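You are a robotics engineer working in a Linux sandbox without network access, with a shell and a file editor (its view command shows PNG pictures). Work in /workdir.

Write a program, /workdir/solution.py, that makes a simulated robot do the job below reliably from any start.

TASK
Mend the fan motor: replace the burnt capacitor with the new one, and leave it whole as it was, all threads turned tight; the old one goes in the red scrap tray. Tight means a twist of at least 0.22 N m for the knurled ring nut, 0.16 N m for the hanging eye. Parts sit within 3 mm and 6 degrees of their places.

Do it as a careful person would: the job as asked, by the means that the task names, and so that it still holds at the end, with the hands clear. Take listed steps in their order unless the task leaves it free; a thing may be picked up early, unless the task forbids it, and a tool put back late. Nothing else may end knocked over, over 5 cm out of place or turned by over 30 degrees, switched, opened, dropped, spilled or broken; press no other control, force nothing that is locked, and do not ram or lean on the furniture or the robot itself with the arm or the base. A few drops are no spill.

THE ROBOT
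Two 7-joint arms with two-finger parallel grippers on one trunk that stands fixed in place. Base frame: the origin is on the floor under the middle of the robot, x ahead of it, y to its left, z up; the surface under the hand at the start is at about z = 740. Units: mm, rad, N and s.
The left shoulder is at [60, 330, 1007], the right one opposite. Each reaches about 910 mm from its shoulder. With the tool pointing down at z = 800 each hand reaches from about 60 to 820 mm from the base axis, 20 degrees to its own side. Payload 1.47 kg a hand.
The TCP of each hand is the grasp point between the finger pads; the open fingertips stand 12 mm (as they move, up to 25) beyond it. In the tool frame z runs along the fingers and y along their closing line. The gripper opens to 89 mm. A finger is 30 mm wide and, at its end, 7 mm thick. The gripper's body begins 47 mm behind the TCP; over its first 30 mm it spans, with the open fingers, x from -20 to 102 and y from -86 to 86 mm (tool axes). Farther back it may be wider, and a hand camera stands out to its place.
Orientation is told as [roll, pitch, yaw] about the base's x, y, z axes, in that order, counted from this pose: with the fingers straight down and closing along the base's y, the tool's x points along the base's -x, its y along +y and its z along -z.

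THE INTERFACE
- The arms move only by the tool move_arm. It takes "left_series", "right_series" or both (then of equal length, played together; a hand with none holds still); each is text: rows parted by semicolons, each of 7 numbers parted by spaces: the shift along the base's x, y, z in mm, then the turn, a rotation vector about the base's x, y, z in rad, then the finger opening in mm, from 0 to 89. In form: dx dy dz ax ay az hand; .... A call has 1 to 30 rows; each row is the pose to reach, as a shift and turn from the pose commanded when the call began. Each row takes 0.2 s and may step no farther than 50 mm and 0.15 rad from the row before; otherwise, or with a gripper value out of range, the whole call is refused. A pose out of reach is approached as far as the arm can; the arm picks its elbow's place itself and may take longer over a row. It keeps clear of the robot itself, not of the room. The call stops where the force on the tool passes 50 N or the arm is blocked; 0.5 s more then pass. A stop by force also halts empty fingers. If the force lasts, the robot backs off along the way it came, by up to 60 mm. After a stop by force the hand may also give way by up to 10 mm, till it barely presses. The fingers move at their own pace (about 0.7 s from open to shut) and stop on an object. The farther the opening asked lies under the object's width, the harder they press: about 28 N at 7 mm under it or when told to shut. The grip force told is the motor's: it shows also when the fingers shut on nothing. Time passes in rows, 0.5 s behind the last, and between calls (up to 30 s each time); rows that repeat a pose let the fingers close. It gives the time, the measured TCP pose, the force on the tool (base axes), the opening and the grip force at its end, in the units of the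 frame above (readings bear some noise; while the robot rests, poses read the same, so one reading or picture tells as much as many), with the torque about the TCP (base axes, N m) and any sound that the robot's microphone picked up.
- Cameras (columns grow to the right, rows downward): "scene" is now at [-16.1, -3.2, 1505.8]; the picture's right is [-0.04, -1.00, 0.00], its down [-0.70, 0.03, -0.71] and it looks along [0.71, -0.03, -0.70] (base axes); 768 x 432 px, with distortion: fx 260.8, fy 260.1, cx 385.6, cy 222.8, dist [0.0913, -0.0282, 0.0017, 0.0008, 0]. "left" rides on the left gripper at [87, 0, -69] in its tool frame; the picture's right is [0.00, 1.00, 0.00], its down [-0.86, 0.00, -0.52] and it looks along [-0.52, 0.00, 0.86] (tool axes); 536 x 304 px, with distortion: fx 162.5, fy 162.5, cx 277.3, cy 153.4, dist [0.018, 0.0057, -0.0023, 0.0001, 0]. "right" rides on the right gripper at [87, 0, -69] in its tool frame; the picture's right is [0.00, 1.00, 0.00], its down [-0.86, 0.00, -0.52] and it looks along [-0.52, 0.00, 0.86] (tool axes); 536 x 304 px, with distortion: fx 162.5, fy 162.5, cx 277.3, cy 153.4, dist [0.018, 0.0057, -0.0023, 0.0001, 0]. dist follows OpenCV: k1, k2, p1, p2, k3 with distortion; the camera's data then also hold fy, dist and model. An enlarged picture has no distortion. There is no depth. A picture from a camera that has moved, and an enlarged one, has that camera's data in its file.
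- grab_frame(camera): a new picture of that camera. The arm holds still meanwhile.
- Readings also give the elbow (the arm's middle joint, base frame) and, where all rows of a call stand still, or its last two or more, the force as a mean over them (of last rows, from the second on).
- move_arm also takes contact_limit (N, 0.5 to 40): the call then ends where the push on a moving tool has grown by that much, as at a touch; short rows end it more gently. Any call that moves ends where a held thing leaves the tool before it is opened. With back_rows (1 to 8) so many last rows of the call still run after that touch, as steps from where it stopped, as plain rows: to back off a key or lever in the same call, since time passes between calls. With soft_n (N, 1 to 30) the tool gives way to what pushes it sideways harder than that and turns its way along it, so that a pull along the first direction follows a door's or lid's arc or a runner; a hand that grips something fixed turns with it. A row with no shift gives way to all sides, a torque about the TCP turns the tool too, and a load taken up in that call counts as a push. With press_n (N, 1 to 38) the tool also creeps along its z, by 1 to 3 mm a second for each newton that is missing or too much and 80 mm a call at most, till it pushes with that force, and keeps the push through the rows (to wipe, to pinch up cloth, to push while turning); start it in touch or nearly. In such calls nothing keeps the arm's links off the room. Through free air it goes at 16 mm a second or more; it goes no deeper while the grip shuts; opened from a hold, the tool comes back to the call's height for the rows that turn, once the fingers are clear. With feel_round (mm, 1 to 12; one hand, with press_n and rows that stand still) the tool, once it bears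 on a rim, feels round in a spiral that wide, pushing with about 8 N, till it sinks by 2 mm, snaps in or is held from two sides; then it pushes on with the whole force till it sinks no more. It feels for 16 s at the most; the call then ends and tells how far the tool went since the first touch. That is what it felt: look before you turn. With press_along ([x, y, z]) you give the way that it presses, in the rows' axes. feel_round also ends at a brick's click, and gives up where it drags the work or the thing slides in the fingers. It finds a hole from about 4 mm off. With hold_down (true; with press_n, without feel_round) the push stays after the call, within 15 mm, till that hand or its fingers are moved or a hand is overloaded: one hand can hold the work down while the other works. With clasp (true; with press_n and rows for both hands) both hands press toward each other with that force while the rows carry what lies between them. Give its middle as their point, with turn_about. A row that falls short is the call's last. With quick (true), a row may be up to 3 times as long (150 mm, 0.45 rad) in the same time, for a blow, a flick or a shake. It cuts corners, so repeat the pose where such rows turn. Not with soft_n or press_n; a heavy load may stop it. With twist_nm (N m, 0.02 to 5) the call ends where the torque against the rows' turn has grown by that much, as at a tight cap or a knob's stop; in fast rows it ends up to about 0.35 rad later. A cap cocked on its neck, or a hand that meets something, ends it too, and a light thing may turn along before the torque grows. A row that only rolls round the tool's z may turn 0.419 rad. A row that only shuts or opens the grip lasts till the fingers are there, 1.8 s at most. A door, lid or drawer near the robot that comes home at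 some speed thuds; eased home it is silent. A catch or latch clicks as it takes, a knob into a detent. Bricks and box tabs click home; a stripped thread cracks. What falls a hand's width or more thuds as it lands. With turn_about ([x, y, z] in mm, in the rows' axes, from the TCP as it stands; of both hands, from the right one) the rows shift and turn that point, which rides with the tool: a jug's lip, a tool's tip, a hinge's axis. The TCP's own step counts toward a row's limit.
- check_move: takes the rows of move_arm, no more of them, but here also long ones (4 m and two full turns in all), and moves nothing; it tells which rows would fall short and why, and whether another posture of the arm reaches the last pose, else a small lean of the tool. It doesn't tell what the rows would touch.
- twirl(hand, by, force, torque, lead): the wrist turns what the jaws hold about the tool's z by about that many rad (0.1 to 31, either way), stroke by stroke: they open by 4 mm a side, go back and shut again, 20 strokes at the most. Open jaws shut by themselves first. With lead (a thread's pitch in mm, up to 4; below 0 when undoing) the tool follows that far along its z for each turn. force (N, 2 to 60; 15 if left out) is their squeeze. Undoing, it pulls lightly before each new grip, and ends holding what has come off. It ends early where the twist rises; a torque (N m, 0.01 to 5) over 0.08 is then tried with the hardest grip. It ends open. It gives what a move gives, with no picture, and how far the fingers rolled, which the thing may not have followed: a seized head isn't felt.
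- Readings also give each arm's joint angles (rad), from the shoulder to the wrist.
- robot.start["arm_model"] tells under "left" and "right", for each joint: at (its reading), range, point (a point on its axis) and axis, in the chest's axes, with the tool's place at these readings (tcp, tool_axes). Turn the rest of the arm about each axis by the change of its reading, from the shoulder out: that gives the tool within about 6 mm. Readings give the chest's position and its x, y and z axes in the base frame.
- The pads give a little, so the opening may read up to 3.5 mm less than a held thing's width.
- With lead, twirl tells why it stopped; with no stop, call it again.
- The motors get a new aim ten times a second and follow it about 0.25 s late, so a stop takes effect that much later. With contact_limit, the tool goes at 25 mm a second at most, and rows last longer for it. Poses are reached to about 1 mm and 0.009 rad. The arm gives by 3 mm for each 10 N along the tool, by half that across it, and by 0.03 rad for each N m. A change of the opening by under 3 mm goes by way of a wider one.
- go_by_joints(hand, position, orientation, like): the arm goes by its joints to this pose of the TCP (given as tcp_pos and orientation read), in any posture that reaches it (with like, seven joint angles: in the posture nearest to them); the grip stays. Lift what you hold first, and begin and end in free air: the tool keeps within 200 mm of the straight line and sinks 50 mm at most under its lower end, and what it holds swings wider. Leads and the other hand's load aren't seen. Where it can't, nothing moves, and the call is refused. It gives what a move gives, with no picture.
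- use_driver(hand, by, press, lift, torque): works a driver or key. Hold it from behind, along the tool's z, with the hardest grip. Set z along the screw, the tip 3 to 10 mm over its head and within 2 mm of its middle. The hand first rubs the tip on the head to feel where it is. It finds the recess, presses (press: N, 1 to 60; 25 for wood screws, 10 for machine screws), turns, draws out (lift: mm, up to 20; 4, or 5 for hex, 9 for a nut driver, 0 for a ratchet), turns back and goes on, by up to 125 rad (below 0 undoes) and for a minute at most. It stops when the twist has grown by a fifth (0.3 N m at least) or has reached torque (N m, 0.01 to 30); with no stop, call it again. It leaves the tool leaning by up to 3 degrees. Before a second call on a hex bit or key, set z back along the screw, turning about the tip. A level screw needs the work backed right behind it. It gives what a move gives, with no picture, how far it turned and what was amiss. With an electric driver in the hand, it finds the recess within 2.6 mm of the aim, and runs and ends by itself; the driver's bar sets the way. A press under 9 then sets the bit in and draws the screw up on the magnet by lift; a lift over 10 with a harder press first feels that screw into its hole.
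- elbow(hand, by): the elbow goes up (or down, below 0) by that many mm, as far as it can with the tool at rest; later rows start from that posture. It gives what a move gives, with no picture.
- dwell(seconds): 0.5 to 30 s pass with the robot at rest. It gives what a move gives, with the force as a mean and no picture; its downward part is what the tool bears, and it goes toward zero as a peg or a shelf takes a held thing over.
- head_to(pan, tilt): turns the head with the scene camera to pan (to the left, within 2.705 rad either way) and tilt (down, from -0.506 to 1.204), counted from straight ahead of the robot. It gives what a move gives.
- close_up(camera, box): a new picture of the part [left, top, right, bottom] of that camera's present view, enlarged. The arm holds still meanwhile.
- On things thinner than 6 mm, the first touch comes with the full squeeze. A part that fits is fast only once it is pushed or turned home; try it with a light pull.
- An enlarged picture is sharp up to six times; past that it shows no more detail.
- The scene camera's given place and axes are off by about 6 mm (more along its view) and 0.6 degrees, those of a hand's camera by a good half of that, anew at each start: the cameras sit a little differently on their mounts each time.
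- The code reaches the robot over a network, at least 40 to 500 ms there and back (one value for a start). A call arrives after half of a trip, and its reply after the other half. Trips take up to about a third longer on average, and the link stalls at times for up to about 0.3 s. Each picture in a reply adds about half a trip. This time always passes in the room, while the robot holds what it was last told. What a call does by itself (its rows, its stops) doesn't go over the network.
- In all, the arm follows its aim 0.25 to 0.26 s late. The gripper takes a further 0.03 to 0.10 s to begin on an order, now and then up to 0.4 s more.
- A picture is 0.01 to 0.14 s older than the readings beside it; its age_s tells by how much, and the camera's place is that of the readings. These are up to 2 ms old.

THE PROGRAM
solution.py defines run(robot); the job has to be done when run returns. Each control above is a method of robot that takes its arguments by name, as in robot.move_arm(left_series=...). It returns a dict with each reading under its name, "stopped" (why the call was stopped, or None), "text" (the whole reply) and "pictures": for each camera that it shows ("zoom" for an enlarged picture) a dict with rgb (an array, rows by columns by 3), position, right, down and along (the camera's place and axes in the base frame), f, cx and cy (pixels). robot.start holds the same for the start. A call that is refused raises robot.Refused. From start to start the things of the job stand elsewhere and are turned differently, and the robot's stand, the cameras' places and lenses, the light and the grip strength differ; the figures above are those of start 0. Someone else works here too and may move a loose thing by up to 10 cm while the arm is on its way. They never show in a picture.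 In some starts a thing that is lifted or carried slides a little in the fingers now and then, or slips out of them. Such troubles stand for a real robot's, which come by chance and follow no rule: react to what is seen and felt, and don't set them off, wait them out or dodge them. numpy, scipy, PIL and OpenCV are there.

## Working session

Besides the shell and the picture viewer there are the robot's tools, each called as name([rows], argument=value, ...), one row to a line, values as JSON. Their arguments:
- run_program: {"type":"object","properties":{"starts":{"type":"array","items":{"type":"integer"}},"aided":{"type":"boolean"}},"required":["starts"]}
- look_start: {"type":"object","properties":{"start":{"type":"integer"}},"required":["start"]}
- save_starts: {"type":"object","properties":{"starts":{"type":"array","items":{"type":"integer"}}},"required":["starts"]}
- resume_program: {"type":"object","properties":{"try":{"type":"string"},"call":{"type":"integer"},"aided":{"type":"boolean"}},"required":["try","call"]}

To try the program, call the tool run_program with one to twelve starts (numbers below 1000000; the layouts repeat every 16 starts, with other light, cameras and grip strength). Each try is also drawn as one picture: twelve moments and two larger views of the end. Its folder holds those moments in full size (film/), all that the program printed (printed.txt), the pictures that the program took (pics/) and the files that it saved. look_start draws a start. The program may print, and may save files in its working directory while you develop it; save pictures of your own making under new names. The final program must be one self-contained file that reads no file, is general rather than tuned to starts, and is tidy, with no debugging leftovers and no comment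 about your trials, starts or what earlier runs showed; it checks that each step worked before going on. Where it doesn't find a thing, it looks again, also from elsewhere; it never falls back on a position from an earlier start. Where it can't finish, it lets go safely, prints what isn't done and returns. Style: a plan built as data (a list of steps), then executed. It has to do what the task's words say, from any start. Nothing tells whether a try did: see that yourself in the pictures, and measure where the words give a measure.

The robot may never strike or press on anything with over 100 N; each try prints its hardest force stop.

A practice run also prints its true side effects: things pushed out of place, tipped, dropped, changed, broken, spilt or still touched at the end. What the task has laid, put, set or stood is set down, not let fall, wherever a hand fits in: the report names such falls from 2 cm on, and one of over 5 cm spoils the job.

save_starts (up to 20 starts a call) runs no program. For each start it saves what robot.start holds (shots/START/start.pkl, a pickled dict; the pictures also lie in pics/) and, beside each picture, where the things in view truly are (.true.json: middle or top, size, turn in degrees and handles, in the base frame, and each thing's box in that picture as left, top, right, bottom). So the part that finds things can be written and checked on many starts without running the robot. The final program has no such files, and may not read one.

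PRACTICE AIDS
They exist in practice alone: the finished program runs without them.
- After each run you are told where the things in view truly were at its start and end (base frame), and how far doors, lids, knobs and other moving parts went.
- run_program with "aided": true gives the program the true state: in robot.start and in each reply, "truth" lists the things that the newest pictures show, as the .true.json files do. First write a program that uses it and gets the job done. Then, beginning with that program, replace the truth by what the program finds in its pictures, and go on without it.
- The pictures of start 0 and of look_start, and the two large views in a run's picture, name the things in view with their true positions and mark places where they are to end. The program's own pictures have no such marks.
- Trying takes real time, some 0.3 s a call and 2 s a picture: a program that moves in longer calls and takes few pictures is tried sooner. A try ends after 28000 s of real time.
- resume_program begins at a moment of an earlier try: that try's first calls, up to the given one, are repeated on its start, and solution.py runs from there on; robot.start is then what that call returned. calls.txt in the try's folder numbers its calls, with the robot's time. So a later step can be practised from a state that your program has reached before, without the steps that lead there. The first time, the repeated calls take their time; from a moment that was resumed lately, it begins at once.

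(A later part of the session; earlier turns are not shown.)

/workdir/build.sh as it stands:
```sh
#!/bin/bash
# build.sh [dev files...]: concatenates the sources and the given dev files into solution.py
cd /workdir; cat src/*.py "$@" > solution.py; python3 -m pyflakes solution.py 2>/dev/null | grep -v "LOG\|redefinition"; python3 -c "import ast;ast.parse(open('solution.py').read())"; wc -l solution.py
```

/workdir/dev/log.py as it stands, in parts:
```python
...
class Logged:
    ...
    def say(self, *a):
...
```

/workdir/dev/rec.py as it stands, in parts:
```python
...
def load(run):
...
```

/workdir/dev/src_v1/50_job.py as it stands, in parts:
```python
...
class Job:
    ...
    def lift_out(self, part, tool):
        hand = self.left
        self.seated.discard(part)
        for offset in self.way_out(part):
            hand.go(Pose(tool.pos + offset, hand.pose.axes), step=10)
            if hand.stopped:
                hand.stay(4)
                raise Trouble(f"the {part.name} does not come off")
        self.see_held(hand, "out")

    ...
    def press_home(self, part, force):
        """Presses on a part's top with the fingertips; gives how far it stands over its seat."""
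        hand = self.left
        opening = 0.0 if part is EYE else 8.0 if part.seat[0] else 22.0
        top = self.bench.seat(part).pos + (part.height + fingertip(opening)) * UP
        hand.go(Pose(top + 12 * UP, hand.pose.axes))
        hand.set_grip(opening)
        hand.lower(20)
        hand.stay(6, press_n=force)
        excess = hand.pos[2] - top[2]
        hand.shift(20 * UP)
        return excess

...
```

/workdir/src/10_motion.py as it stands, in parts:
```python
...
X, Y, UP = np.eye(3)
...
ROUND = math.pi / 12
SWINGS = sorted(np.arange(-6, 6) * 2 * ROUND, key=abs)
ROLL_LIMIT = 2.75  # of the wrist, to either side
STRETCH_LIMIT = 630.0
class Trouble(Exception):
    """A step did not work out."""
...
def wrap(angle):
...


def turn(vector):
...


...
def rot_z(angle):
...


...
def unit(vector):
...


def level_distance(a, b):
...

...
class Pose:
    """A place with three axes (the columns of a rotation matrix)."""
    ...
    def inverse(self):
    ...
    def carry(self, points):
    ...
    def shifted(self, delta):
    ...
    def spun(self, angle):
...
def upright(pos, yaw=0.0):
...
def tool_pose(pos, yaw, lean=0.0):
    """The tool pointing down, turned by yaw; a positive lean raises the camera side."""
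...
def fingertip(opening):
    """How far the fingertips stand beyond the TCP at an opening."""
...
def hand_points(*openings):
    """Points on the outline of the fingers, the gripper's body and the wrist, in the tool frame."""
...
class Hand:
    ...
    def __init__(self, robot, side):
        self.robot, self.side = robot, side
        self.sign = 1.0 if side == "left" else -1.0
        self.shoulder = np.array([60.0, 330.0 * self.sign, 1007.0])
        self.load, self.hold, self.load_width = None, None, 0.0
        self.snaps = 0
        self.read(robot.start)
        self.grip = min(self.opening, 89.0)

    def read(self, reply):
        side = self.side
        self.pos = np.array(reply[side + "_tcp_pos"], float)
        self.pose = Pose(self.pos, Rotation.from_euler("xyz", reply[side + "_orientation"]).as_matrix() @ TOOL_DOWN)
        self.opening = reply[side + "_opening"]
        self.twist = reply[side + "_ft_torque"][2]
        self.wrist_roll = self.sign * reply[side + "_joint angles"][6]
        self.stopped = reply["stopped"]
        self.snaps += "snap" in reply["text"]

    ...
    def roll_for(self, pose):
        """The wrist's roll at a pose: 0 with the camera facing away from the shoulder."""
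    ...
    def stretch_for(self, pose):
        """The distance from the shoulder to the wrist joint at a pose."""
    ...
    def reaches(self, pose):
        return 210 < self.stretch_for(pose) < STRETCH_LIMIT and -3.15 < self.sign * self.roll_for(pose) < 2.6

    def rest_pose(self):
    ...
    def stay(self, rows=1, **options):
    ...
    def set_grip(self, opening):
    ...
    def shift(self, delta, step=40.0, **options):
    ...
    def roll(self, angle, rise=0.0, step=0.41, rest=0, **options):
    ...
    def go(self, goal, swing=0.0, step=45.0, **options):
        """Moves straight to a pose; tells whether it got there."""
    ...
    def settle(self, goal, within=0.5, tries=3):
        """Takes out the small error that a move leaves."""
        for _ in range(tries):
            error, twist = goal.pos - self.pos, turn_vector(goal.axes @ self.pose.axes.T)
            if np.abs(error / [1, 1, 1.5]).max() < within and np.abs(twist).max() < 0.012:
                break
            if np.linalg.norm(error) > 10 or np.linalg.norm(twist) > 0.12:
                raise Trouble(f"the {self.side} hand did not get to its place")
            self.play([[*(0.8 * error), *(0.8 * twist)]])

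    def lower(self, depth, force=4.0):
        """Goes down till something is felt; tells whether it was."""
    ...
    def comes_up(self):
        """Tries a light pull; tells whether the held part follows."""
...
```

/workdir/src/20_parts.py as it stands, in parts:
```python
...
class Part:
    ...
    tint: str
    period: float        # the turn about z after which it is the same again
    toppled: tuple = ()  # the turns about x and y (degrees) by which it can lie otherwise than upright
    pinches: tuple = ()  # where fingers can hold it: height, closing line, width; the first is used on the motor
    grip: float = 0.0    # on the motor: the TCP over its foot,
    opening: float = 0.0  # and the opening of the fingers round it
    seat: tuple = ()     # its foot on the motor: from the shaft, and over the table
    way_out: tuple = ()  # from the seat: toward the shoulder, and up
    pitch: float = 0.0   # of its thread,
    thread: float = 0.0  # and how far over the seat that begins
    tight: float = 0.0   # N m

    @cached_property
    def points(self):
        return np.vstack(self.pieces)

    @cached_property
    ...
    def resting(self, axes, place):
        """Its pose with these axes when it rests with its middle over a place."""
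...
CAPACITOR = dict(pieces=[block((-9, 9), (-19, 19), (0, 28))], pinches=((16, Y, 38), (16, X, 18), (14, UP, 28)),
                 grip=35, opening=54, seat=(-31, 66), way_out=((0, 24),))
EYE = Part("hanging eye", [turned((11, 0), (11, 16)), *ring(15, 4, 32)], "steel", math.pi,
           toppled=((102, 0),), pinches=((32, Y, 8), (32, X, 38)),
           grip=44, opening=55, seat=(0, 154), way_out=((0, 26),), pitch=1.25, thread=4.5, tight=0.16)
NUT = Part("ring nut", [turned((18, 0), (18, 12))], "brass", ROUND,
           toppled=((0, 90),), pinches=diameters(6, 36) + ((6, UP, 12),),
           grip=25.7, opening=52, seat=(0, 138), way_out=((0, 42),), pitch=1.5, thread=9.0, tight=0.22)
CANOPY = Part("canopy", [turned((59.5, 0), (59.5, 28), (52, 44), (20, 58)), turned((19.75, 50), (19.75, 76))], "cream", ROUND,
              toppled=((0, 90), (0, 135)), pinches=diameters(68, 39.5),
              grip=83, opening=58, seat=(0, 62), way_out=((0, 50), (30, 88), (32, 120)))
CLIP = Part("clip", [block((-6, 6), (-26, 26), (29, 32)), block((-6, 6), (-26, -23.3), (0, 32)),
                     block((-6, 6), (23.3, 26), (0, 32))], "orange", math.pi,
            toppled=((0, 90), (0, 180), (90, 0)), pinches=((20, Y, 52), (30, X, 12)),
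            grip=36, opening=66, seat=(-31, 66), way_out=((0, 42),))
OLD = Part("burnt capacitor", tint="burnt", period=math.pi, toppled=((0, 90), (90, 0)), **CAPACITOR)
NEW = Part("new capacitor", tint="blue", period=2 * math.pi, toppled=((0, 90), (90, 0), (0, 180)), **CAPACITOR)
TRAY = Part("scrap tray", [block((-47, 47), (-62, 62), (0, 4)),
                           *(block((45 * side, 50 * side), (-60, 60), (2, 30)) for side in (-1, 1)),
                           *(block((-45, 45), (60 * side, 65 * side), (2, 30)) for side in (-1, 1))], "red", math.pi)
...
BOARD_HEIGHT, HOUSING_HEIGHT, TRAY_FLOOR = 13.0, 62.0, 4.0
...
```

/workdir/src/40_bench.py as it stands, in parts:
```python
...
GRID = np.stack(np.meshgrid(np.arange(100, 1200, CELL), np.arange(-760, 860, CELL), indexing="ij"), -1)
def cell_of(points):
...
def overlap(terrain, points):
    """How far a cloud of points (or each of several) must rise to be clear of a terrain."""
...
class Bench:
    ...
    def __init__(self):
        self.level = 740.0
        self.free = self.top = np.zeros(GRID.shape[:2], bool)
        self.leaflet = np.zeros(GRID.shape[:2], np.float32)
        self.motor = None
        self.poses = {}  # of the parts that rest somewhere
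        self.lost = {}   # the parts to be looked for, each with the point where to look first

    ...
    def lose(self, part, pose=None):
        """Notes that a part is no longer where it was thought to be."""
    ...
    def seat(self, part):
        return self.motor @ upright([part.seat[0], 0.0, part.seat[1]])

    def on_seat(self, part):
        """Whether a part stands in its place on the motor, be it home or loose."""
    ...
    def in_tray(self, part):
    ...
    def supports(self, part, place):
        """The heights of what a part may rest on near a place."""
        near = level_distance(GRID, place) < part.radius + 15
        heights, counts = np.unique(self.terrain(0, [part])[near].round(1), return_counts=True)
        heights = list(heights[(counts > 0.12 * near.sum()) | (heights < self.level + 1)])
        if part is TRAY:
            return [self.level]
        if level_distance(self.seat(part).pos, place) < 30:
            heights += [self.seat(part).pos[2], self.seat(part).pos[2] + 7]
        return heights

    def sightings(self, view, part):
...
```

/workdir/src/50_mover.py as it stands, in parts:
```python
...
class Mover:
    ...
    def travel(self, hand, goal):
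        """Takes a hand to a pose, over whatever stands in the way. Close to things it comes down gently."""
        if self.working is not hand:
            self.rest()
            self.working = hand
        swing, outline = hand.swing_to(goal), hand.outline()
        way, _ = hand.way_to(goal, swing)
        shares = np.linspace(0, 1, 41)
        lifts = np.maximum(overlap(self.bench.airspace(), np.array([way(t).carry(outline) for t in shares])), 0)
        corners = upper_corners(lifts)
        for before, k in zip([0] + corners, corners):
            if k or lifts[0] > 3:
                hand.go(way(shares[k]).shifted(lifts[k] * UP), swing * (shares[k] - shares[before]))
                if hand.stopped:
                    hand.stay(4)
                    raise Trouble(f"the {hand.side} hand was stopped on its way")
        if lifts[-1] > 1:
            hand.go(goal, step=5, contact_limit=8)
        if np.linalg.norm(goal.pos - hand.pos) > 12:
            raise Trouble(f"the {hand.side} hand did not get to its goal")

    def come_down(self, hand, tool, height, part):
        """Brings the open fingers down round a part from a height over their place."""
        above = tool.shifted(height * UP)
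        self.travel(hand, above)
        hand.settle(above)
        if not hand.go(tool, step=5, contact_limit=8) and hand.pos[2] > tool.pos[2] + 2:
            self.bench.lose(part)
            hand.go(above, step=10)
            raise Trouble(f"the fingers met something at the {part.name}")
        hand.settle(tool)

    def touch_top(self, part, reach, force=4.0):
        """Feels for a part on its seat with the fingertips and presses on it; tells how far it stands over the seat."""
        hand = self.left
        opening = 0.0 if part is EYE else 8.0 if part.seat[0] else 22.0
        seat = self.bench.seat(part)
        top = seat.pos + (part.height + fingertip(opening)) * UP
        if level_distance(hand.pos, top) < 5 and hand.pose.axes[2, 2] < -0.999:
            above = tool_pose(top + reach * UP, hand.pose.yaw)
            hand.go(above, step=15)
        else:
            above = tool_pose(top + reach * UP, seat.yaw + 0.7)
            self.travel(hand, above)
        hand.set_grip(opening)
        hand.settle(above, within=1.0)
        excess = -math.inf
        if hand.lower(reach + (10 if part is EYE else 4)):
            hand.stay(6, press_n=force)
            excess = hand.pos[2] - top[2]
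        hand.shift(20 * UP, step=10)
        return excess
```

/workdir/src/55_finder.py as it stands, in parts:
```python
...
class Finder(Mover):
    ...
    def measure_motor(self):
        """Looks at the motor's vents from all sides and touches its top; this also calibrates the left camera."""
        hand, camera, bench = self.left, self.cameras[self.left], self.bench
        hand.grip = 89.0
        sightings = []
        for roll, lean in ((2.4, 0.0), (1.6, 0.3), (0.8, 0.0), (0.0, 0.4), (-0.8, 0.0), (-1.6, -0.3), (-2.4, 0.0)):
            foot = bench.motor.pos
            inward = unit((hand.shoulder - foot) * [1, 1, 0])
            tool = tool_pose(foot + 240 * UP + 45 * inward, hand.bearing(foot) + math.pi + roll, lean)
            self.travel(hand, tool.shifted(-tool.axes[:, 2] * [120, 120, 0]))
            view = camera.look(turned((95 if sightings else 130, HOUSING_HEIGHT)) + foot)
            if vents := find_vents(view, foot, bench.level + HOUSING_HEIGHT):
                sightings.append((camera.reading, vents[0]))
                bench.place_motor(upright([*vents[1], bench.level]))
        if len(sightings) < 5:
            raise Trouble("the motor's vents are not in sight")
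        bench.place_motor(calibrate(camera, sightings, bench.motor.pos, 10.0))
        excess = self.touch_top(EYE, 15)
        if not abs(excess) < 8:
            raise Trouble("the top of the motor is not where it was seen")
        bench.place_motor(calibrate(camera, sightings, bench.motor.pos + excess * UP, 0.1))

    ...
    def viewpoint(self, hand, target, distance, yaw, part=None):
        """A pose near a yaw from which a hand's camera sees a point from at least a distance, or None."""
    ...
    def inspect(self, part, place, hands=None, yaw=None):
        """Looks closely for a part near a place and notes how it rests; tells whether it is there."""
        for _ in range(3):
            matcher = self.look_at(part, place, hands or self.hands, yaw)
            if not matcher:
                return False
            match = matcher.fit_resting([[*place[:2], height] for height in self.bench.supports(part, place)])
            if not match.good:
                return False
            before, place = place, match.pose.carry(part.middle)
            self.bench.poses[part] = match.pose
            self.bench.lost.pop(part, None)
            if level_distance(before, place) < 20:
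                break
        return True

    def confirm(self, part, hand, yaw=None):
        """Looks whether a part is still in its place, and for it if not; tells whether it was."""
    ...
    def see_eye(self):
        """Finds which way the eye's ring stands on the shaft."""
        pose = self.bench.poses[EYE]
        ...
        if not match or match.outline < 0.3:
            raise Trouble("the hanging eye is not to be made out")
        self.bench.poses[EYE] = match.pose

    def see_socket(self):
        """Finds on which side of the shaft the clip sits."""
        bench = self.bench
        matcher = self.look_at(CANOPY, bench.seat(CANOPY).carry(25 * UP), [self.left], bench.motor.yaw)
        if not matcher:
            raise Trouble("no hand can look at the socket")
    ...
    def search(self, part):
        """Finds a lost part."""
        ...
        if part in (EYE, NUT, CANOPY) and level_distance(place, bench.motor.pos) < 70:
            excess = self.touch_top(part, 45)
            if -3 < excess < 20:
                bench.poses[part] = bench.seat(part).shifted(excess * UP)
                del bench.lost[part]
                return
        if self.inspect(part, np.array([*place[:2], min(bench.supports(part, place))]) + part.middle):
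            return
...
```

```bash
cd /workdir && cat > src/60_handler.py <<'E'


# ---------------------------------------------------------------- picking up and setting down

@dataclass(frozen=True, eq=False)
class Grasp:
    hand: Hand
    tool: Pose            # in the part's frame
    width: float
    opening: float
    tipping: float = 0.0  # the turn about the closing line before the part is set down

    def fits(self, pose, terrain):
        tool = pose @ self.tool
        return self.hand.reaches(tool) and overlap(terrain, tool.carry(hand_points(self.width, self.opening))) < -0.5


def plain_grasps(hand, part, pose):
    """The grasps with which an upright part goes on to the motor, the deeper ones first."""
    yaws = sorted(np.arange(0, 2 * math.pi - 0.01, part.period), key=lambda yaw: abs(hand.roll_for(pose.spun(yaw))))
    opening = part.opening if hand.side == "left" else min(part.width + 36, 89)
    return [Grasp(hand, tool_pose((part.grip + less) * UP, yaw), part.width, opening)
            for less in ((0, 5) if part.seat[0] else (0,)) for yaw in yaws]


def level_pinches(part, pose):
    """The pinches of a resting part that have a level closing line: the point, the tool's yaw and the width."""
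    for (height, line, width), side in itertools.product(part.pinches, (1, -1)):
        x, y, z = side * pose.axes @ line
        if abs(z) < 0.3:
            yield height * UP, math.atan2(-x, y), width


def pinch_grasp(hand, part, pose, pinch, lean, tipping=0.0, deepest=6):
    """The grasp whose pads cover a pinch best, with the fingertips clear of the table before and after the tipping."""
    point, yaw, width = pinch
    axes = pose.axes.T @ tool_pose(point, yaw, lean).axes
    aside, depth = (values.ravel() for values in np.mgrid[-12:13, -3:deepest + 1])
    cover = np.minimum(depth, 15 - np.abs(aside)) - 0.01 * np.abs(aside)
    for up, corner in itertools.product((pose.axes[2], turn(-tipping * axes[:, 1]) @ pose.axes[2]), (-15, 15)):
        heights = (point + np.outer(corner - aside, axes[:, 0]) + np.outer(depth, axes[:, 2])) @ up
        cover[heights < (part.points @ up).min() + 1.3] = -math.inf
    best = np.argmax(cover)
    tool = Pose(point - axes @ [aside[best], 0, fingertip(width) - depth[best]], axes)
    return Grasp(hand, tool, width, min(width + (22 if hand.side == "left" else 36), 89), tipping)


def tipping_grasps(hand, part, pose):
    """The grasps by which a toppled part can be turned upright, or else on to its side."""
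    grasps = []
    for pinch in level_pinches(part, pose):
        x, y, z = pose.axes[:, 2] @ rot_z(pinch[1])
        angle = math.atan2(-x, z) % (2 * math.pi)
        if abs(y) < 0.3 and 0.1 < angle < 3.6:
            tipping = min(angle, 1.7) if angle < 2.7 else math.pi / 2
            grasps.append(pinch_grasp(hand, part, pose, pinch, -0.36 * tipping, tipping))
    return grasps


def any_grasps(hands, part, pose):
    """The grasps by which a part can be taken to a better place."""
    for lean, deepest, hand in itertools.product((0.0, 0.2, -0.2, 0.4, -0.4), (6, 1), hands):
        for pinch in level_pinches(part, pose):
            yield pinch_grasp(hand, part, pose, pinch, lean, deepest=deepest)


class Handler(Finder):
    """Picks parts up and sets them down."""

    def close_on(self, hand, part, width):
        opening = hand.grip
        hand.set_grip(0.0)
        if not width - 4.5 < hand.opening < width + 2.5:
            self.bench.lose(part)
            hand.set_grip(opening)
            raise Trouble(f"the fingers missed the {part.name}")
        hold = hand.pose.inverse() @ self.bench.poses.pop(part)
        hand.load, hand.load_width, hand.hold = part, width, hold.shifted(-hold.carry(part.middle) * Y)
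        hand.snapped = False

    def let_go(self, hand, pose, opening):
        part, hand.load = hand.load, None
        self.bench.poses[part] = pose
        hand.set_grip(opening)

    def pick(self, part, grasp):
        hand, pose = grasp.hand, self.bench.poses[part]
        hand.grip = grasp.opening
        self.come_down(hand, pose @ grasp.tool, part)
        self.close_on(hand, part, grasp.width)
        hand.shift(22 * UP, step=8)

    def set_down(self, hand, pose):
        """Lowers the held part till it rests, and lets it go."""
        part, tool = hand.load, pose @ hand.hold.inverse()
        self.travel(hand, tool.shifted(25 * UP))
        if not hand.lower(hand.pos[2] - tool.pos[2] + 12):
            raise Trouble(f"the {part.name} found nothing to rest on")
        error = hand.pos - tool.pos
        self.let_go(hand, pose.shifted(error * [1, 1, 0]), hand.load_width + 12)
        hand.shift(45 * UP, step=15)
        if abs(error[2]) > 5:
            self.confirm(part, hand)

    def useful_grasps(self, part, pose, taker):
        """The grasps that bring a part into the taker's hand as it is needed, or nearer to that."""
        if pose.axes[2, 2] > 0.99:
            return plain_grasps(taker, part, pose)
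        if part is OLD:
            return [pinch_grasp(taker, part, pose, pinch, 0.0) for pinch in level_pinches(part, pose)]
        return tipping_grasps(taker, part, pose)

    def choose_grasp(self, part, taker, hands):
        """A grasp for one of the hands, or None; and whether it is the one that the taker needs."""
        pose = self.bench.poses[part]
        terrains = [self.bench.terrain(margin, [part]) for margin in (12, 4)]
        useful = self.useful_grasps(part, pose, taker) if taker in hands else []
        for grasps in (useful, any_grasps(hands, part, pose)):
            for terrain, grasp in itertools.product(terrains, grasps):
                if grasp.fits(pose, terrain):
                    return grasp, grasps is useful and not grasp.tipping
        return None, False

    def spot_for(self, hand, taker, tipping):
        """A pose on the table for the held part, from which the taker can go on."""
        part, terrain = hand.load, self.bench.terrain(15)
        axes = turn(tipping * hand.pose.axes[:, 1]) @ hand.pose.axes @ hand.hold.axes
        if axes[2, 2] > 0.99:
            axes = rot_z(Pose(hand.pos, axes).yaw)
        placing = Grasp(hand, hand.hold.inverse(), hand.load_width, hand.load_width + 12)
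        grasps = self.useful_grasps(part, Pose(hand.pos, axes), taker)
        spots = self.bench.spots(part.radius + 50)
        for spot in spots[np.argsort(level_distance(spots, hand.pos))]:
            if all(280 < level_distance(spot, arm.shoulder) < 630 for arm in (hand, taker)):
                for swing in SWINGS:
                    pose = part.resting(rot_z(swing) @ axes, spot)
                    if (1.0 if tipping > 0.8 else -1.0) < abs(hand.roll_for(pose @ placing.tool)) < 2.3 and placing.fits(pose, terrain):
                        if not grasps or any(abs(taker.roll_for(pose @ g.tool)) < 2.2 and g.fits(pose, terrain) for g in grasps):
                            return pose
        raise Trouble(f"there is no room for the {part.name}")

    def park(self, hand, taker, tipping=0.0):
        self.set_down(hand, self.spot_for(hand, taker, tipping))

    def fetch(self, part, taker):
        """Gets a part into the taker's hand; if need be it is first turned upright or taken to a better place."""
        for _ in range(10):
            grasp, _ = self.choose_grasp(part, taker, sorted(self.hands, key=lambda hand: hand is not taker))
            if not grasp:
                self.bench.lose(part)
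                break
            hand = grasp.hand
            if self.confirm(part, hand, (self.bench.poses[part] @ grasp.tool).yaw):
                grasp, needed = self.choose_grasp(part, taker, [hand])
                if grasp:
                    self.pick(part, grasp)
                    if needed:
                        return
                    self.park(hand, taker, grasp.tipping)
        raise Trouble(f"the fingers cannot get at the {part.name}")

    def free_hands(self):
        """Sets down what the hands hold; what is fast on the motor is let go there."""
        for hand in self.hands:
            if part := hand.load:
                if hand.comes_up():
                    self.park(hand, hand)
                else:
                    self.let_go(hand, hand.pose @ hand.hold, hand.load_width + 16)
                    self.bench.lose(part)
E
cat > src/70_job.py <<'E'


# ---------------------------------------------------------------- the work on the motor

LOOSEN, TIGHTEN = 1, -1


class Job(Handler):
    """The left hand does the work on the motor; the right one helps with what is out of its reach."""

    def way_out(self, part):
        inward = unit((self.left.shoulder - self.bench.motor.pos) * [1, 1, 0])
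        return [aside * inward + up * UP for aside, up in part.way_out]

    def grip_on_seat(self, part, direction=LOOSEN):
        """Grips a part on the motor, with room for the wrist to roll in a direction."""
        hand, pose = self.left, self.bench.poses[part]
        tools = [tool_pose(pose.pos + part.grip * UP, pose.yaw + yaw) for yaw in np.arange(0, 2 * math.pi - 0.01, part.period)]
        if part.seat[0]:
            tool = min(tools, key=lambda tool: abs(wrap(tool.yaw - self.bench.motor.yaw)))
        else:
            tool = min((tool for tool in tools if direction * hand.roll_for(tool) > -2.2), key=lambda tool: direction * hand.roll_for(tool))
        hand.grip = part.opening
        self.come_down(hand, tool, part)
        self.close_on(hand, part, part.width)

    def let_go_on_seat(self, part, height=0.0):
        foot = self.bench.seat(part).pos + height * UP
        self.let_go(self.left, upright(foot, (self.left.pose @ self.left.hold).yaw), part.opening)

    def regrip(self, part, height, direction):
        """Opens, rolls back as far as the wrist allows and grips the threaded part again."""
        hand = self.left
        self.let_go_on_seat(part, height)
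        back = -direction * part.period * math.floor((direction * hand.wrist_roll + ROLL_LIMIT + 0.1) / part.period)
        tool = tool_pose(self.bench.poses[part].pos + part.grip * UP, hand.pose.yaw + back)
        hand.roll(back)
        hand.settle(tool, tries=2)
        self.close_on(hand, part, part.width)

    # ------------------------------------------------------------ taking apart

    def unscrew(self, part, height):
        hand = self.left
        for _ in range(16):
            angle = ROLL_LIMIT - hand.wrist_roll
            rise = part.pitch * angle / (2 * math.pi)
            hand.roll(angle, rise, soft_n=2)
            height += rise
            if hand.comes_up():
                return
            self.regrip(part, height, LOOSEN)
        raise Trouble(f"the {part.name} does not come off its thread")

    def lift_out(self, part):
        hand = self.left
        seated = self.bench.seat(part).pos - hand.pose.axes @ hand.hold.pos
        for offset in self.way_out(part):
            hand.go(Pose(seated + offset, hand.pose.axes), step=10)
            if hand.stopped:
                hand.stay(4)
                raise Trouble(f"the {part.name} does not come off")

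    def take_off(self, part):
        height = self.bench.poses[part].pos[2] - self.bench.seat(part).pos[2]
        self.grip_on_seat(part)
        if part.pitch:
            self.unscrew(part, height)
        else:
            self.left.shift(9 * UP, step=1.5)
        self.lift_out(part)

    def put_aside(self, part):
        """Takes a part off the motor and stands it on the table."""
        bench = self.bench
        self.search(part)
        if bench.on_seat(part):
            self.take_off(part)
        elif bench.poses[part].carry(part.points)[:, 2].min() > bench.level + 5:
            self.fetch(part, self.left)
        else:
            return
        self.park(self.left, self.left)

    def tray_place(self, hand, hold, axes):
        """A pose in the tray for the burnt capacitor, held in a way, or None; and how far the hand has to lean for it."""
        tray, terrain = self.bench.poses[TRAY], self.bench.terrain(8, [OLD])
        placing = Grasp(hand, hold.inverse(), OLD.width, OLD.width + 12)
        inward = unit((hand.shoulder - tray.pos) * [1, 1, 0])
        square = tray.yaw - Pose(tray.pos, axes @ hold.axes.T).yaw
        for lean, nearer, quarter in itertools.product((0.0, 0.2, 0.4), (0, 12), (0, 2, 1, 3)):
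            turned_axes = turn(lean * np.cross(UP, inward)) @ rot_z(square + quarter * math.pi / 2) @ axes
            pose = OLD.resting(turned_axes, tray.pos + TRAY_FLOOR * UP + nearer * inward)
            if placing.fits(pose, terrain) and abs(hand.roll_for(pose @ placing.tool)) < 2.6:
                return pose, lean
        return None, math.inf

    def scrap(self):
        """Lays the burnt capacitor in the tray and looks that it is there."""
        bench = self.bench
        self.search(TRAY)
        self.search(OLD)
        if not bench.in_tray(OLD):
            hand = min(self.hands, key=lambda hand: self.tray_place(hand, tool_pose(OLD.grip * UP, 0).inverse(), np.eye(3))[1])
            if bench.on_seat(OLD):
                self.take_off(OLD)
                if hand is not self.left:
                    self.park(self.left, hand)
            if not hand.load:
                self.fetch(OLD, hand)
            self.confirm(TRAY, hand)
            pose, _ = self.tray_place(hand, hand.hold, hand.pose.axes @ hand.hold.axes)
            if not pose:
                raise Trouble("the scrap tray is out of reach")
            self.set_down(hand, pose)
        self.confirm(OLD, self.working)
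        if not bench.in_tray(OLD):
            bench.lose(TRAY)
            raise Trouble("the burnt capacitor is not in the tray")

    # ------------------------------------------------------------ putting together

    def bring_over(self, part):
        """Brings the held part over its seat; gives the tool's pose for the part seated."""
        hand, seat = self.left, self.bench.seat(part)
        spins = sorted(np.arange(0, 2 * math.pi - 0.01, part.period), key=lambda spin: abs(wrap(spin)))
        goals = [seat.spun(spin) @ hand.hold.inverse() for spin in spins]
        if part.pitch:
            goal = max((goal for goal in goals if hand.roll_for(goal) < 2.1), key=hand.roll_for)
        elif part.seat[0]:
            goal = min(goals, key=lambda goal: abs(wrap(goal.yaw - seat.yaw)))
        else:
            goal = next(goal for goal in goals if -3.0 < hand.roll_for(goal) < 2.5)
        first, *others = [goal.shifted(offset) for offset in self.way_out(part)[::-1]]
        self.travel(hand, first)
        for tool in others:
            hand.go(tool, step=6, contact_limit=5)
        return goal

    def offer(self, part):
        """Brings the held part down on to its seat, or to the start of its thread."""
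        hand, goal = self.left, self.bring_over(part)
        end = goal.pos[2] + part.thread

        def is_down():
            return hand.snapped or hand.pos[2] < end + 3.5
        if not hand.stopped:
            hand.settle(goal.shifted(self.way_out(part)[0]), within=0.4)
            hand.lower(hand.pos[2] - end + 4)
            hand.stay(10, press_n=part.push, soft_n=3)
            if not is_down():
                hand.stay(3, press_n=max(part.push, 8), feel_round=5)
        if not is_down():
            self.lift_out(part)
            raise Trouble(f"the {part.name} does not go into its place")

    def push_home(self, part):
        """Lets go and presses on the part; tells whether it is home."""
        if self.left.load:
            self.let_go_on_seat(part)
        return abs(self.touch_top(part, 15, part.push)) < 2.5 and (self.left.snapped or part is CANOPY)

    def run_down(self, part):
        """Turns a part down its thread till the twist rises; tells whether it then stands on its seat."""
        hand = self.left
        for _ in range(3):
            if not hand.load:
                self.grip_on_seat(part, TIGHTEN)
            for _ in range(16):
                hand.roll(-ROLL_LIMIT - hand.wrist_roll, step=0.3, press_n=4, soft_n=2, twist_nm=0.1)
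                if hand.stopped:
                    break
                self.regrip(part, 1.5, TIGHTEN)
            caught = bool(hand.stopped)
            self.let_go_on_seat(part, 1.0)
            if abs(self.touch_top(part, 18, 4.0)) < 2.5:
                return True
            if not caught:
                break
        return False

    def tighten(self, part):
        """Turns a part on in small steps till the twist is well over what is asked."""
        hand, twists = self.left, []
        self.grip_on_seat(part, TIGHTEN)
        while len(twists) < 24 and sum(twists[-3:]) / 3 < 1.5 * part.tight and max(twists, default=0) < 0.55:
            hand.roll(-0.05, rest=3)
            twists.append(hand.twist)
        self.let_go_on_seat(part)
        hand.shift(25 * UP, step=10)
        if len(twists) == 24 and np.mean(twists[-10:]) < 1.1 * part.tight:
            raise Trouble(f"the {part.name} is not tight")

    def mount(self, part):
        """Puts a part in its place on the motor and makes it fast."""
        self.search(part)
        if not self.bench.on_seat(part):
            self.fetch(part, self.left)
            self.offer(part)
        if not (self.run_down(part) if part.pitch else self.push_home(part)):
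            self.bench.lose(part)
            self.put_aside(part)
            raise Trouble(f"the {part.name} did not go home")
        if part.pitch:
            self.tighten(part)
E
cat > src/80_plan.py <<'E'


# ---------------------------------------------------------------- the plan

PLAN = [
    ("chart the table", Job.survey),
    ("measure the motor", Job.measure_motor),
    ("note how the hanging eye stands", Job.note_eye),
    ("find the new capacitor", Job.search, NEW),
    ("find the scrap tray", Job.search, TRAY),
    ("unscrew the hanging eye", Job.put_aside, EYE),
    ("unscrew the ring nut", Job.put_aside, NUT),
    ("lift off the canopy", Job.put_aside, CANOPY),
    ("find the socket", Job.see_socket),
    ("pull off the clip", Job.put_aside, CLIP),
    ("lay the burnt capacitor in the scrap tray", Job.scrap),
    ("plug in the new capacitor", Job.mount, NEW),
    ("push on the clip", Job.mount, CLIP),
    ("put on the canopy", Job.mount, CANOPY),
    ("screw on the ring nut and tighten it", Job.mount, NUT),
    ("screw on the hanging eye and tighten it", Job.mount, EYE),
    ("take the hands clear", Job.rest),
]
ATTEMPTS = 7


def carry_out(job, action, *arguments):
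    """Tries a step, each time from the state that the last trouble left; tells whether it is done."""
    for _ in range(ATTEMPTS):
        try:
            job.free_hands()
            action(job, *arguments)
            return True
        except (Trouble, job.robot.Refused) as trouble:
            print(f"Trouble: {trouble}.")
            if isinstance(trouble, Dropped):
                job.bench.lose(trouble.part, trouble.pose)
    return False


def run(robot):
    job = Job(robot)
    for index, (_, action, *arguments) in enumerate(PLAN):
        if not carry_out(job, action, *arguments):
            carry_out(job, Job.rest)
            print("Not done: " + "; ".join(name for name, *_ in PLAN[index:-1]) + ".")
            return
    print("The fan motor is mended.")
E
python3 - <<'E'
p='/workdir/src/10_motion.py'; s=open(p).read()
s=s.replace('''        self.snaps = 0
''','''        self.snapped = False  # whether a catch was heard since the last grip
        self.missed = []      # poses that the arm did not get to
''').replace('''        self.snaps += "snap" in reply["text"]''','''        self.snapped |= "snap" in reply["text"]''')
s=s.replace('''        return 210 < self.stretch_for(pose) < STRETCH_LIMIT and -3.15 < self.sign * self.roll_for(pose) < 2.6
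''','''        if any(level_distance(pose.pos, miss.pos) < 40 and np.abs(pose.axes - miss.axes).max() < 0.2 for miss in self.missed):
            return False
        return 210 < self.stretch_for(pose) < STRETCH_LIMIT and -3.15 < self.sign * self.roll_for(pose) < 2.6

    def expect(self, goal):
        """Checks that the tool is about at a pose."""
        if np.linalg.norm(goal.pos - self.pos) > 12 or np.abs(goal.axes - self.pose.axes).max() > 0.1:
            self.missed.append(goal)
            raise Trouble(f"the {self.side} hand did not get to its goal")
''')
s=s.replace('''        for _ in range(tries):
            error, twist''','''        self.expect(goal)
        for _ in range(tries):
            error, twist''')
s=s.replace('''            if np.linalg.norm(error) > 10 or np.linalg.norm(twist) > 0.12:
                raise Trouble(f"the {self.side} hand did not get to its place")
''','')
open(p,'w').write(s)

p='/workdir/src/20_parts.py'; s=open(p).read()
s=s.replace("grip=44, opening=55","grip=46, opening=55")
s=s.replace('''    pitch: float = 0.0 ''','''    push: float = 5.0    # the force that brings it down there
    pitch: float = 0.0 ''')
s=s.replace("seat=(-31, 66), way_out=((0, 24),))","seat=(-31, 66), way_out=((0, 24),), push=18.0)").replace("way_out=((0, 42),))\nOLD","way_out=((0, 42),), push=18.0)\nOLD")
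open(p,'w').write(s)

p='/workdir/src/40_bench.py'; s=open(p).read()
s=s.replace('''        self.motor = None
''','''        self.motor, self.eye_yaw = None, 0.0
''')
s=s.replace('''        return self.motor @ upright([part.seat[0], 0.0, part.seat[1]])''','''        return self.motor @ upright([part.seat[0], 0.0, part.seat[1]], self.eye_yaw if part is EYE else 0.0)''')
open(p,'w').write(s)

p='/workdir/src/50_mover.py'; s=open(p).read()
s=s.replace('''        if np.linalg.norm(goal.pos - hand.pos) > 12:
            raise Trouble(f"the {hand.side} hand did not get to its goal")
''','''        hand.expect(goal)
''')
s=s.replace('''    def come_down(self, hand, tool, height, part):
        """Brings the open fingers down round a part from a height over their place."""
        above = tool.shifted(height * UP)
        self.travel(hand, above)
        hand.settle(above)
''','''    def come_down(self, hand, tool, part):
        """Brings the open fingers down round a part."""
        top = self.bench.poses[part].carry(part.points)[:, 2].max()
        above = tool.shifted((top + 10 - tool.carry(hand_points(hand.grip))[:, 2].min()) * UP)
        self.travel(hand, above)
        hand.settle(above, within=1.5)
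''')
s=s.replace("def touch_top(self, part, reach, force=4.0):","def touch_top(self, part, reach, force):")
open(p,'w').write(s)

p='/workdir/src/55_finder.py'; s=open(p).read()
s=s.replace("self.touch_top(EYE, 15)","self.touch_top(EYE, 15, 4.0)")
s=s.replace('''            excess = self.touch_top(part, 45)
            if -3 < excess < 20:
                bench.poses[part] = bench.seat(part).shifted(excess * UP)
                del bench.lost[part]
                return
''','''            excess = self.touch_top(part, 225 - part.seat[1] - part.height, 4.0)
            if -3 < excess < 20:
                bench.poses[part] = bench.seat(part).shifted(excess * UP)
                if part is EYE:
                    self.see_eye()
                del bench.lost[part]
                return
''')
s=s.replace('''        self.bench.poses[EYE] = match.pose

''','''        self.bench.poses[EYE] = match.pose

    def note_eye(self):
        self.see_eye()
        self.bench.eye_yaw = self.bench.poses[EYE].yaw - self.bench.motor.yaw

''')
s=s.replace('''            self.bench.poses[part] = match.pose
            self.bench.lost.pop(part, None)
''','''            known = self.bench.poses.get(part)
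            same = known and part.period == ROUND and min(known.axes[2, 2], match.pose.axes[2, 2]) > 0.999
            self.bench.poses[part] = Pose(match.pose.pos, known.axes) if same else match.pose
            self.bench.lost.pop(part, None)
''')
open(p,'w').write(s)
E
./build.sh
```

```text
1501 solution.py
```

```bash
cd /workdir && python3 - <<'E'
def sub(p,a,b):
    s=open(p).read(); assert a in s,(p,a); open(p,'w').write(s.replace(a,b))
sub('src/70_job.py','''            hand.go(Pose(seated + offset, hand.pose.axes), step=10)
            if hand.stopped:
                hand.stay(4)
                raise Trouble(f"the {part.name} does not come off")
''','''            if seated[2] + offset[2] > hand.pos[2] and not hand.go(Pose(seated + offset, hand.pose.axes), step=10):
                hand.stay(4)
                raise Trouble(f"the {part.name} does not come off")
''')
sub('src/70_job.py','self.touch_top(part, 18, 4.0)','self.touch_top(part, 22, 4.0)')
sub('src/50_mover.py','hand.lower(reach + (10 if part is EYE else 4))','hand.lower(reach + 9)')
sub('src/50_mover.py','''        seat = self.bench.seat(part)
        top = seat.pos + (part.height + fingertip(opening)) * UP''','''        top = self.bench.seat(part).pos + (part.height + fingertip(opening)) * UP''')
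sub('src/50_mover.py','seat.yaw + 0.7','self.bench.motor.yaw')
sub('src/50_mover.py','(top + 10 - tool','(top + 20 - tool')
sub('src/55_finder.py','''        for hand in self.hands:
            if tool := self.viewpoint(hand, np.array([*place[:2], self.bench.level + 70]), 230, hand.pose.yaw):''','''        target = np.array([*place[:2], max(self.bench.terrain(10)[cell_of(place)], self.bench.level + 100)])
        for hand in self.hands:
            if tool := self.viewpoint(hand, target, 190, hand.pose.yaw):''')
sub('src/40_bench.py','''        near = level_distance(GRID, place) < part.radius + 15
        heights, counts = np.unique(self.terrain(0, [part])[near].round(1), return_counts=True)
        heights = list(heights[(counts > 0.12 * near.sum()) | (heights < self.level + 1)])
        if part is TRAY:
            return [self.level]
''','''        if part is TRAY:
            return [self.level]
        near = level_distance(GRID, place) < part.radius + 15
        heights, counts = np.unique(self.terrain(0, [part])[near], return_counts=True)
        heights = list(heights[(counts > 0.2 * counts.max(initial=0)) | (heights < self.level + 1)]) or [self.level]
''')
E
cat > dev/watch.py <<'E'

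TRUE = {EYE: 'hanging eye', NUT: 'knurled ring nut', CANOPY: 'canopy', CLIP: 'retaining clip', OLD: 'burnt capacitor', NEW: 'new capacitor', TRAY: 'fan scrap tray'}
import time as _time
def _f(a, n=1): return np.round(np.asarray(a, float), n).tolist()
def _wrap(cls, name, after=None, before=None):
    fn = getattr(cls, name)
    def call(self, *a, **k):
        if before: before(self, *a, **k)
        r = fn(self, *a, **k)
        if after: after(self, r, *a, **k)
        return r
    setattr(cls, name, call)
def _looked(self, view, points=None):
    LOG.records[-1]['extra'] = dict(view=(view.pose.pos, view.pose.axes), grey=self.grey.copy())
_wrap(Camera, 'look', _looked)
def _truth(part, pose):
    t = next((t for t in (LOG.records[-1]['truth'] or []) if t['name'] == TRUE[part]), None)
    if not t: return ''
    if part is TRAY: return f"ERR {_f(pose.pos + [0, 0, 4] - t['top'])} yaw {math.degrees(wrap(2 * (pose.yaw - math.radians(t['yaw'] + 90))) / 2):.0f}"
    dy = math.degrees(wrap((pose.yaw - math.radians(t['yaw'] + (180 if part is EYE else 90))) * 2 * math.pi / part.period) * part.period / 2 / math.pi)
    return f"ERR {_f(pose.carry(part.middle) - t['centre'])} yaw {dy:.0f} true tilt {t.get('tilt')} at {t['centre']}"
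def _fitted(self, m, places):
    LOG.records[-1]['extra'].update(part=self.part.name, places=places, n=len(self.views), pose=(m.pose.pos, m.pose.axes))
    LOG.say('FIT', self.part.name, len(self.views), 'views', _f(m.pose.pos), 'tilt %.0f' % math.degrees(math.acos(np.clip(m.pose.axes[2, 2], -1, 1))), 'levels', _f([p[2] for p in places], 0),
            'score %.2f o %.2f f %.2f' % (m.score, m.outline, m.fill), 'GOOD' if m.good else 'BAD', _truth(self.part, m.pose), 'cpu %.1f' % (_time.process_time() - self._t))
_wrap(Matcher, 'fit_resting', _fitted, lambda self, places: setattr(self, '_t', _time.process_time()))
_wrap(Mover, 'touch_top', lambda s, r, part, *a: LOG.say('TOP', part.name, '%.1f' % r, 'snapped', s.left.snapped))
_wrap(Finder, 'see_eye', lambda s, r: LOG.say('EYE', _truth(EYE, s.bench.poses[EYE])))
_wrap(Finder, 'see_socket', lambda s, r: LOG.say('SOCKET', _truth(CLIP, s.bench.poses[CLIP])))
_wrap(Finder, 'measure_motor', lambda s, r: LOG.say('MOTOR', _f(s.bench.motor.pos, 2), _f(s.bench.motor.yaw, 3), _truth(CANOPY, s.bench.poses[CANOPY])))
_wrap(Bench, 'sightings', lambda s, r, view, part: (LOG.records[-1]['extra'].update(sight=part.name), LOG.say('SIGHT', part.name, _f(r, 0), _truth(part, upright([0, 0, 0]))[-30:])))
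_wrap(Handler, 'pick', None, lambda s, part, g: LOG.say('PICK', part.name, g.hand.side, 'tool', _f(g.tool.pos), 'lean %.2f' % math.acos(-np.clip((s.bench.poses[part] @ g.tool).axes[2, 2], -1, 1)), 'width', g.width, 'tipping %.2f' % g.tipping))
_wrap(Handler, 'set_down', None, lambda s, hand, pose: LOG.say('SET', hand.load.name, _f(pose.pos), 'yaw %.2f' % pose.yaw))
_wrap(Job, 'offer', lambda s, r, part: LOG.say('OFFERED', part.name, _f((s.left.pose @ s.left.hold).pos - s.bench.seat(part).pos)))
_carry = carry_out
_print = print
def print(*a):
    _print(f'[{LOG._n}]', *a); LOG.say('PRINT', *a)
def carry_out(job, action, *arguments):
    LOG.tag = action.__name__ + ''.join(' ' + a.name for a in arguments); LOG.say('=====', LOG.tag)
    return _carry(job, action, *arguments)
E
./build.sh dev/watch.py dev/log.py
```

```text
1595 solution.py
```

run_program(starts=[2,3], aided=true)

```text
start 2: the program crashed; ended at 0 s after 0 calls; force stops 0; side effects: none; picture: runs/017_start2/film.png
truly, at the start (base frame, mm): canopy middle [600.0, 50.0, 840.0], turned -90.0 degrees; new capacitor middle [685.0, -113.0, 754.0], turned -58.0 degrees; knurled ring nut middle [600.0, 50.0, 884.0], turned -90.0 degrees; hanging eye middle [600.0, 50.0, 920.0], turned -90.0 degrees; fan scrap tray top [501.0, -200.0, 744.0], turned 177.0 degrees
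truly, at the end (base frame, mm): canopy middle [600.0, 50.0, 840.0], turned -90.0 degrees; new capacitor middle [685.0, -113.0, 754.0], turned -58.0 degrees; knurled ring nut middle [600.0, 50.0, 884.0], turned -90.0 degrees; hanging eye middle [600.0, 50.0, 920.0], turned -90.0 degrees; fan scrap tray top [501.0, -200.0, 744.0], turned 177.0 degrees
Traceback (most recent call last):
  File "solution.py", line 1591, in run
    _run(LOG)
    ~~~~^^^^^
  File "solution.py", line 1496, in run
    if not carry_out(job, action, *arguments):
           ~~~~~~~~~^^^^^^^^^^^^^^^^^^^^^^^^^
  File "solution.py", line 1540, in carry_out
    LOG.tag = action.__name__ + ''.join(' ' + a.name for a in arguments); LOG.say('=====', LOG.tag)
                                                                          ~~~~~~~^^^^^^^^^^^^^^^^^^
  File "solution.py", line 1553, in say
    print('   #', *a, file=self._f, flush=True)
    ~~~~~^^^^^^^^^^^^^^^^^^^^^^^^^^^^^^^^^^^^^^
TypeError: print() got an unexpected keyword argument 'file'

During handling of the above exception, another exception occurred:

Traceback (most recent call last):
  File "solution.py", line 1593, in run
    LOG.say(traceback.format_exc()); print(traceback.format_exc()[-300:])
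    ~~~~~~~^^^^^^^^^^^^^^^^^^^^^^^^
  File "solution.py", line 1553, in say
    print('   #', *a, file=self._f, flush=True)
    ~~~~~^^^^^^^^^^^^^^^^^^^^^^^^^^^^^^^^^^^^^^
TypeError: print() got an unexpected keyword argument 'file'

start 3: the program crashed; ended at 0 s after 0 calls; force stops 0; side effects: none; picture: runs/017_start3/film.png
truly, at the start (base frame, mm): canopy middle [700.0, 100.0, 840.0], turned -90.0 degrees; new capacitor middle [590.0, -130.0, 754.0], turned -142.0 degrees; knurled ring nut middle [700.0, 100.0, 884.0], turned -90.0 degrees; hanging eye middle [700.0, 100.0, 920.0], turned -90.0 degrees; fan scrap tray top [730.0, -260.0, 744.0], turned -90.0 degrees
truly, at the end (base frame, mm): canopy middle [700.0, 100.0, 840.0], turned -90.0 degrees; new capacitor middle [590.0, -130.0, 754.0], turned -142.0 degrees; knurled ring nut middle [700.0, 100.0, 884.0], turned -90.0 degrees; hanging eye middle [700.0, 100.0, 920.0], turned -90.0 degrees; fan scrap tray top [730.0, -260.0, 744.0], turned -90.0 degrees
Traceback (most recent call last):
  File "solution.py", line 1591, in run
    _run(LOG)
    ~~~~^^^^^
  File "solution.py", line 1496, in run
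    if not carry_out(job, action, *arguments):
           ~~~~~~~~~^^^^^^^^^^^^^^^^^^^^^^^^^
  File "solution.py", line 1540, in carry_out
    LOG.tag = action.__name__ + ''.join(' ' + a.name for a in arguments); LOG.say('=====', LOG.tag)
                                                                          ~~~~~~~^^^^^^^^^^^^^^^^^^
  File "solution.py", line 1553, in say
    print('   #', *a, file=self._f, flush=True)
    ~~~~~^^^^^^^^^^^^^^^^^^^^^^^^^^^^^^^^^^^^^^
TypeError: print() got an unexpected keyword argument 'file'

During handling of the above exception, another exception occurred:

Traceback (most recent call last):
  File "solution.py", line 1593, in run
    LOG.say(traceback.format_exc()); print(traceback.format_exc()[-300:])
    ~~~~~~~^^^^^^^^^^^^^^^^^^^^^^^^
  File "solution.py", line 1553, in say
    print('   #', *a, file=self._f, flush=True)
    ~~~~~^^^^^^^^^^^^^^^^^^^^^^^^^^^^^^^^^^^^^^
TypeError: print() got an unexpected keyword argument 'file'
```

```bash
cd /workdir && python3 - <<'E'
p='dev/watch.py'; s=open(p).read()
s=s.replace('''def print(*a):
    _print''','''def print(*a, **k):
    if k: return _print(*a, **k)
    _print''')
open(p,'w').write(s)
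E
./build.sh dev/watch.py dev/log.py
```

```text
1596 solution.py
```

run_program(starts=[2], aided=true)

```text
start 2: the program ran to its end; ended at 479 s after 252 calls; force stops 0; side effects: none; picture: runs/018_start2/film.png
truly, at the start (base frame, mm): canopy middle [600.0, 50.0, 840.0], turned -90.0 degrees; new capacitor middle [685.0, -113.0, 754.0], turned -58.0 degrees; knurled ring nut middle [600.0, 50.0, 884.0], turned -90.0 degrees; hanging eye middle [600.0, 50.0, 920.0], turned -90.0 degrees; fan scrap tray top [501.0, -200.0, 744.0], turned 177.0 degrees
truly, at the end (base frame, mm): canopy middle [372.0, 199.0, 778.0], turned -92.0 degrees; new capacitor middle [685.0, -113.0, 754.0], turned -58.0 degrees; retaining clip middle [406.0, -56.0, 756.0], turned -90.0 degrees; knurled ring nut middle [549.0, 250.0, 746.0], turned 118.0 degrees; hanging eye middle [404.0, 57.0, 766.0], turned -114.0 degrees; burnt capacitor middle [502.0, -200.0, 758.0], turned -3.0 degrees; fan scrap tray top [501.0, -200.0, 744.0], turned 177.0 degrees
[35] Trouble: the left hand did not get to its goal.
[227] Trouble: the fingers cannot get at the new capacitor.
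[231] Trouble: the fingers cannot get at the new capacitor.
[235] Trouble: the fingers cannot get at the new capacitor.
[239] Trouble: the fingers cannot get at the new capacitor.
[243] Trouble: the fingers cannot get at the new capacitor.
[247] Trouble: the fingers cannot get at the new capacitor.
[251] Trouble: the fingers cannot get at the new capacitor.
[252] Not done: plug in the new capacitor; push on the clip; put on the canopy; screw on the ring nut and tighten it; screw on the hanging eye and tighten it.
```

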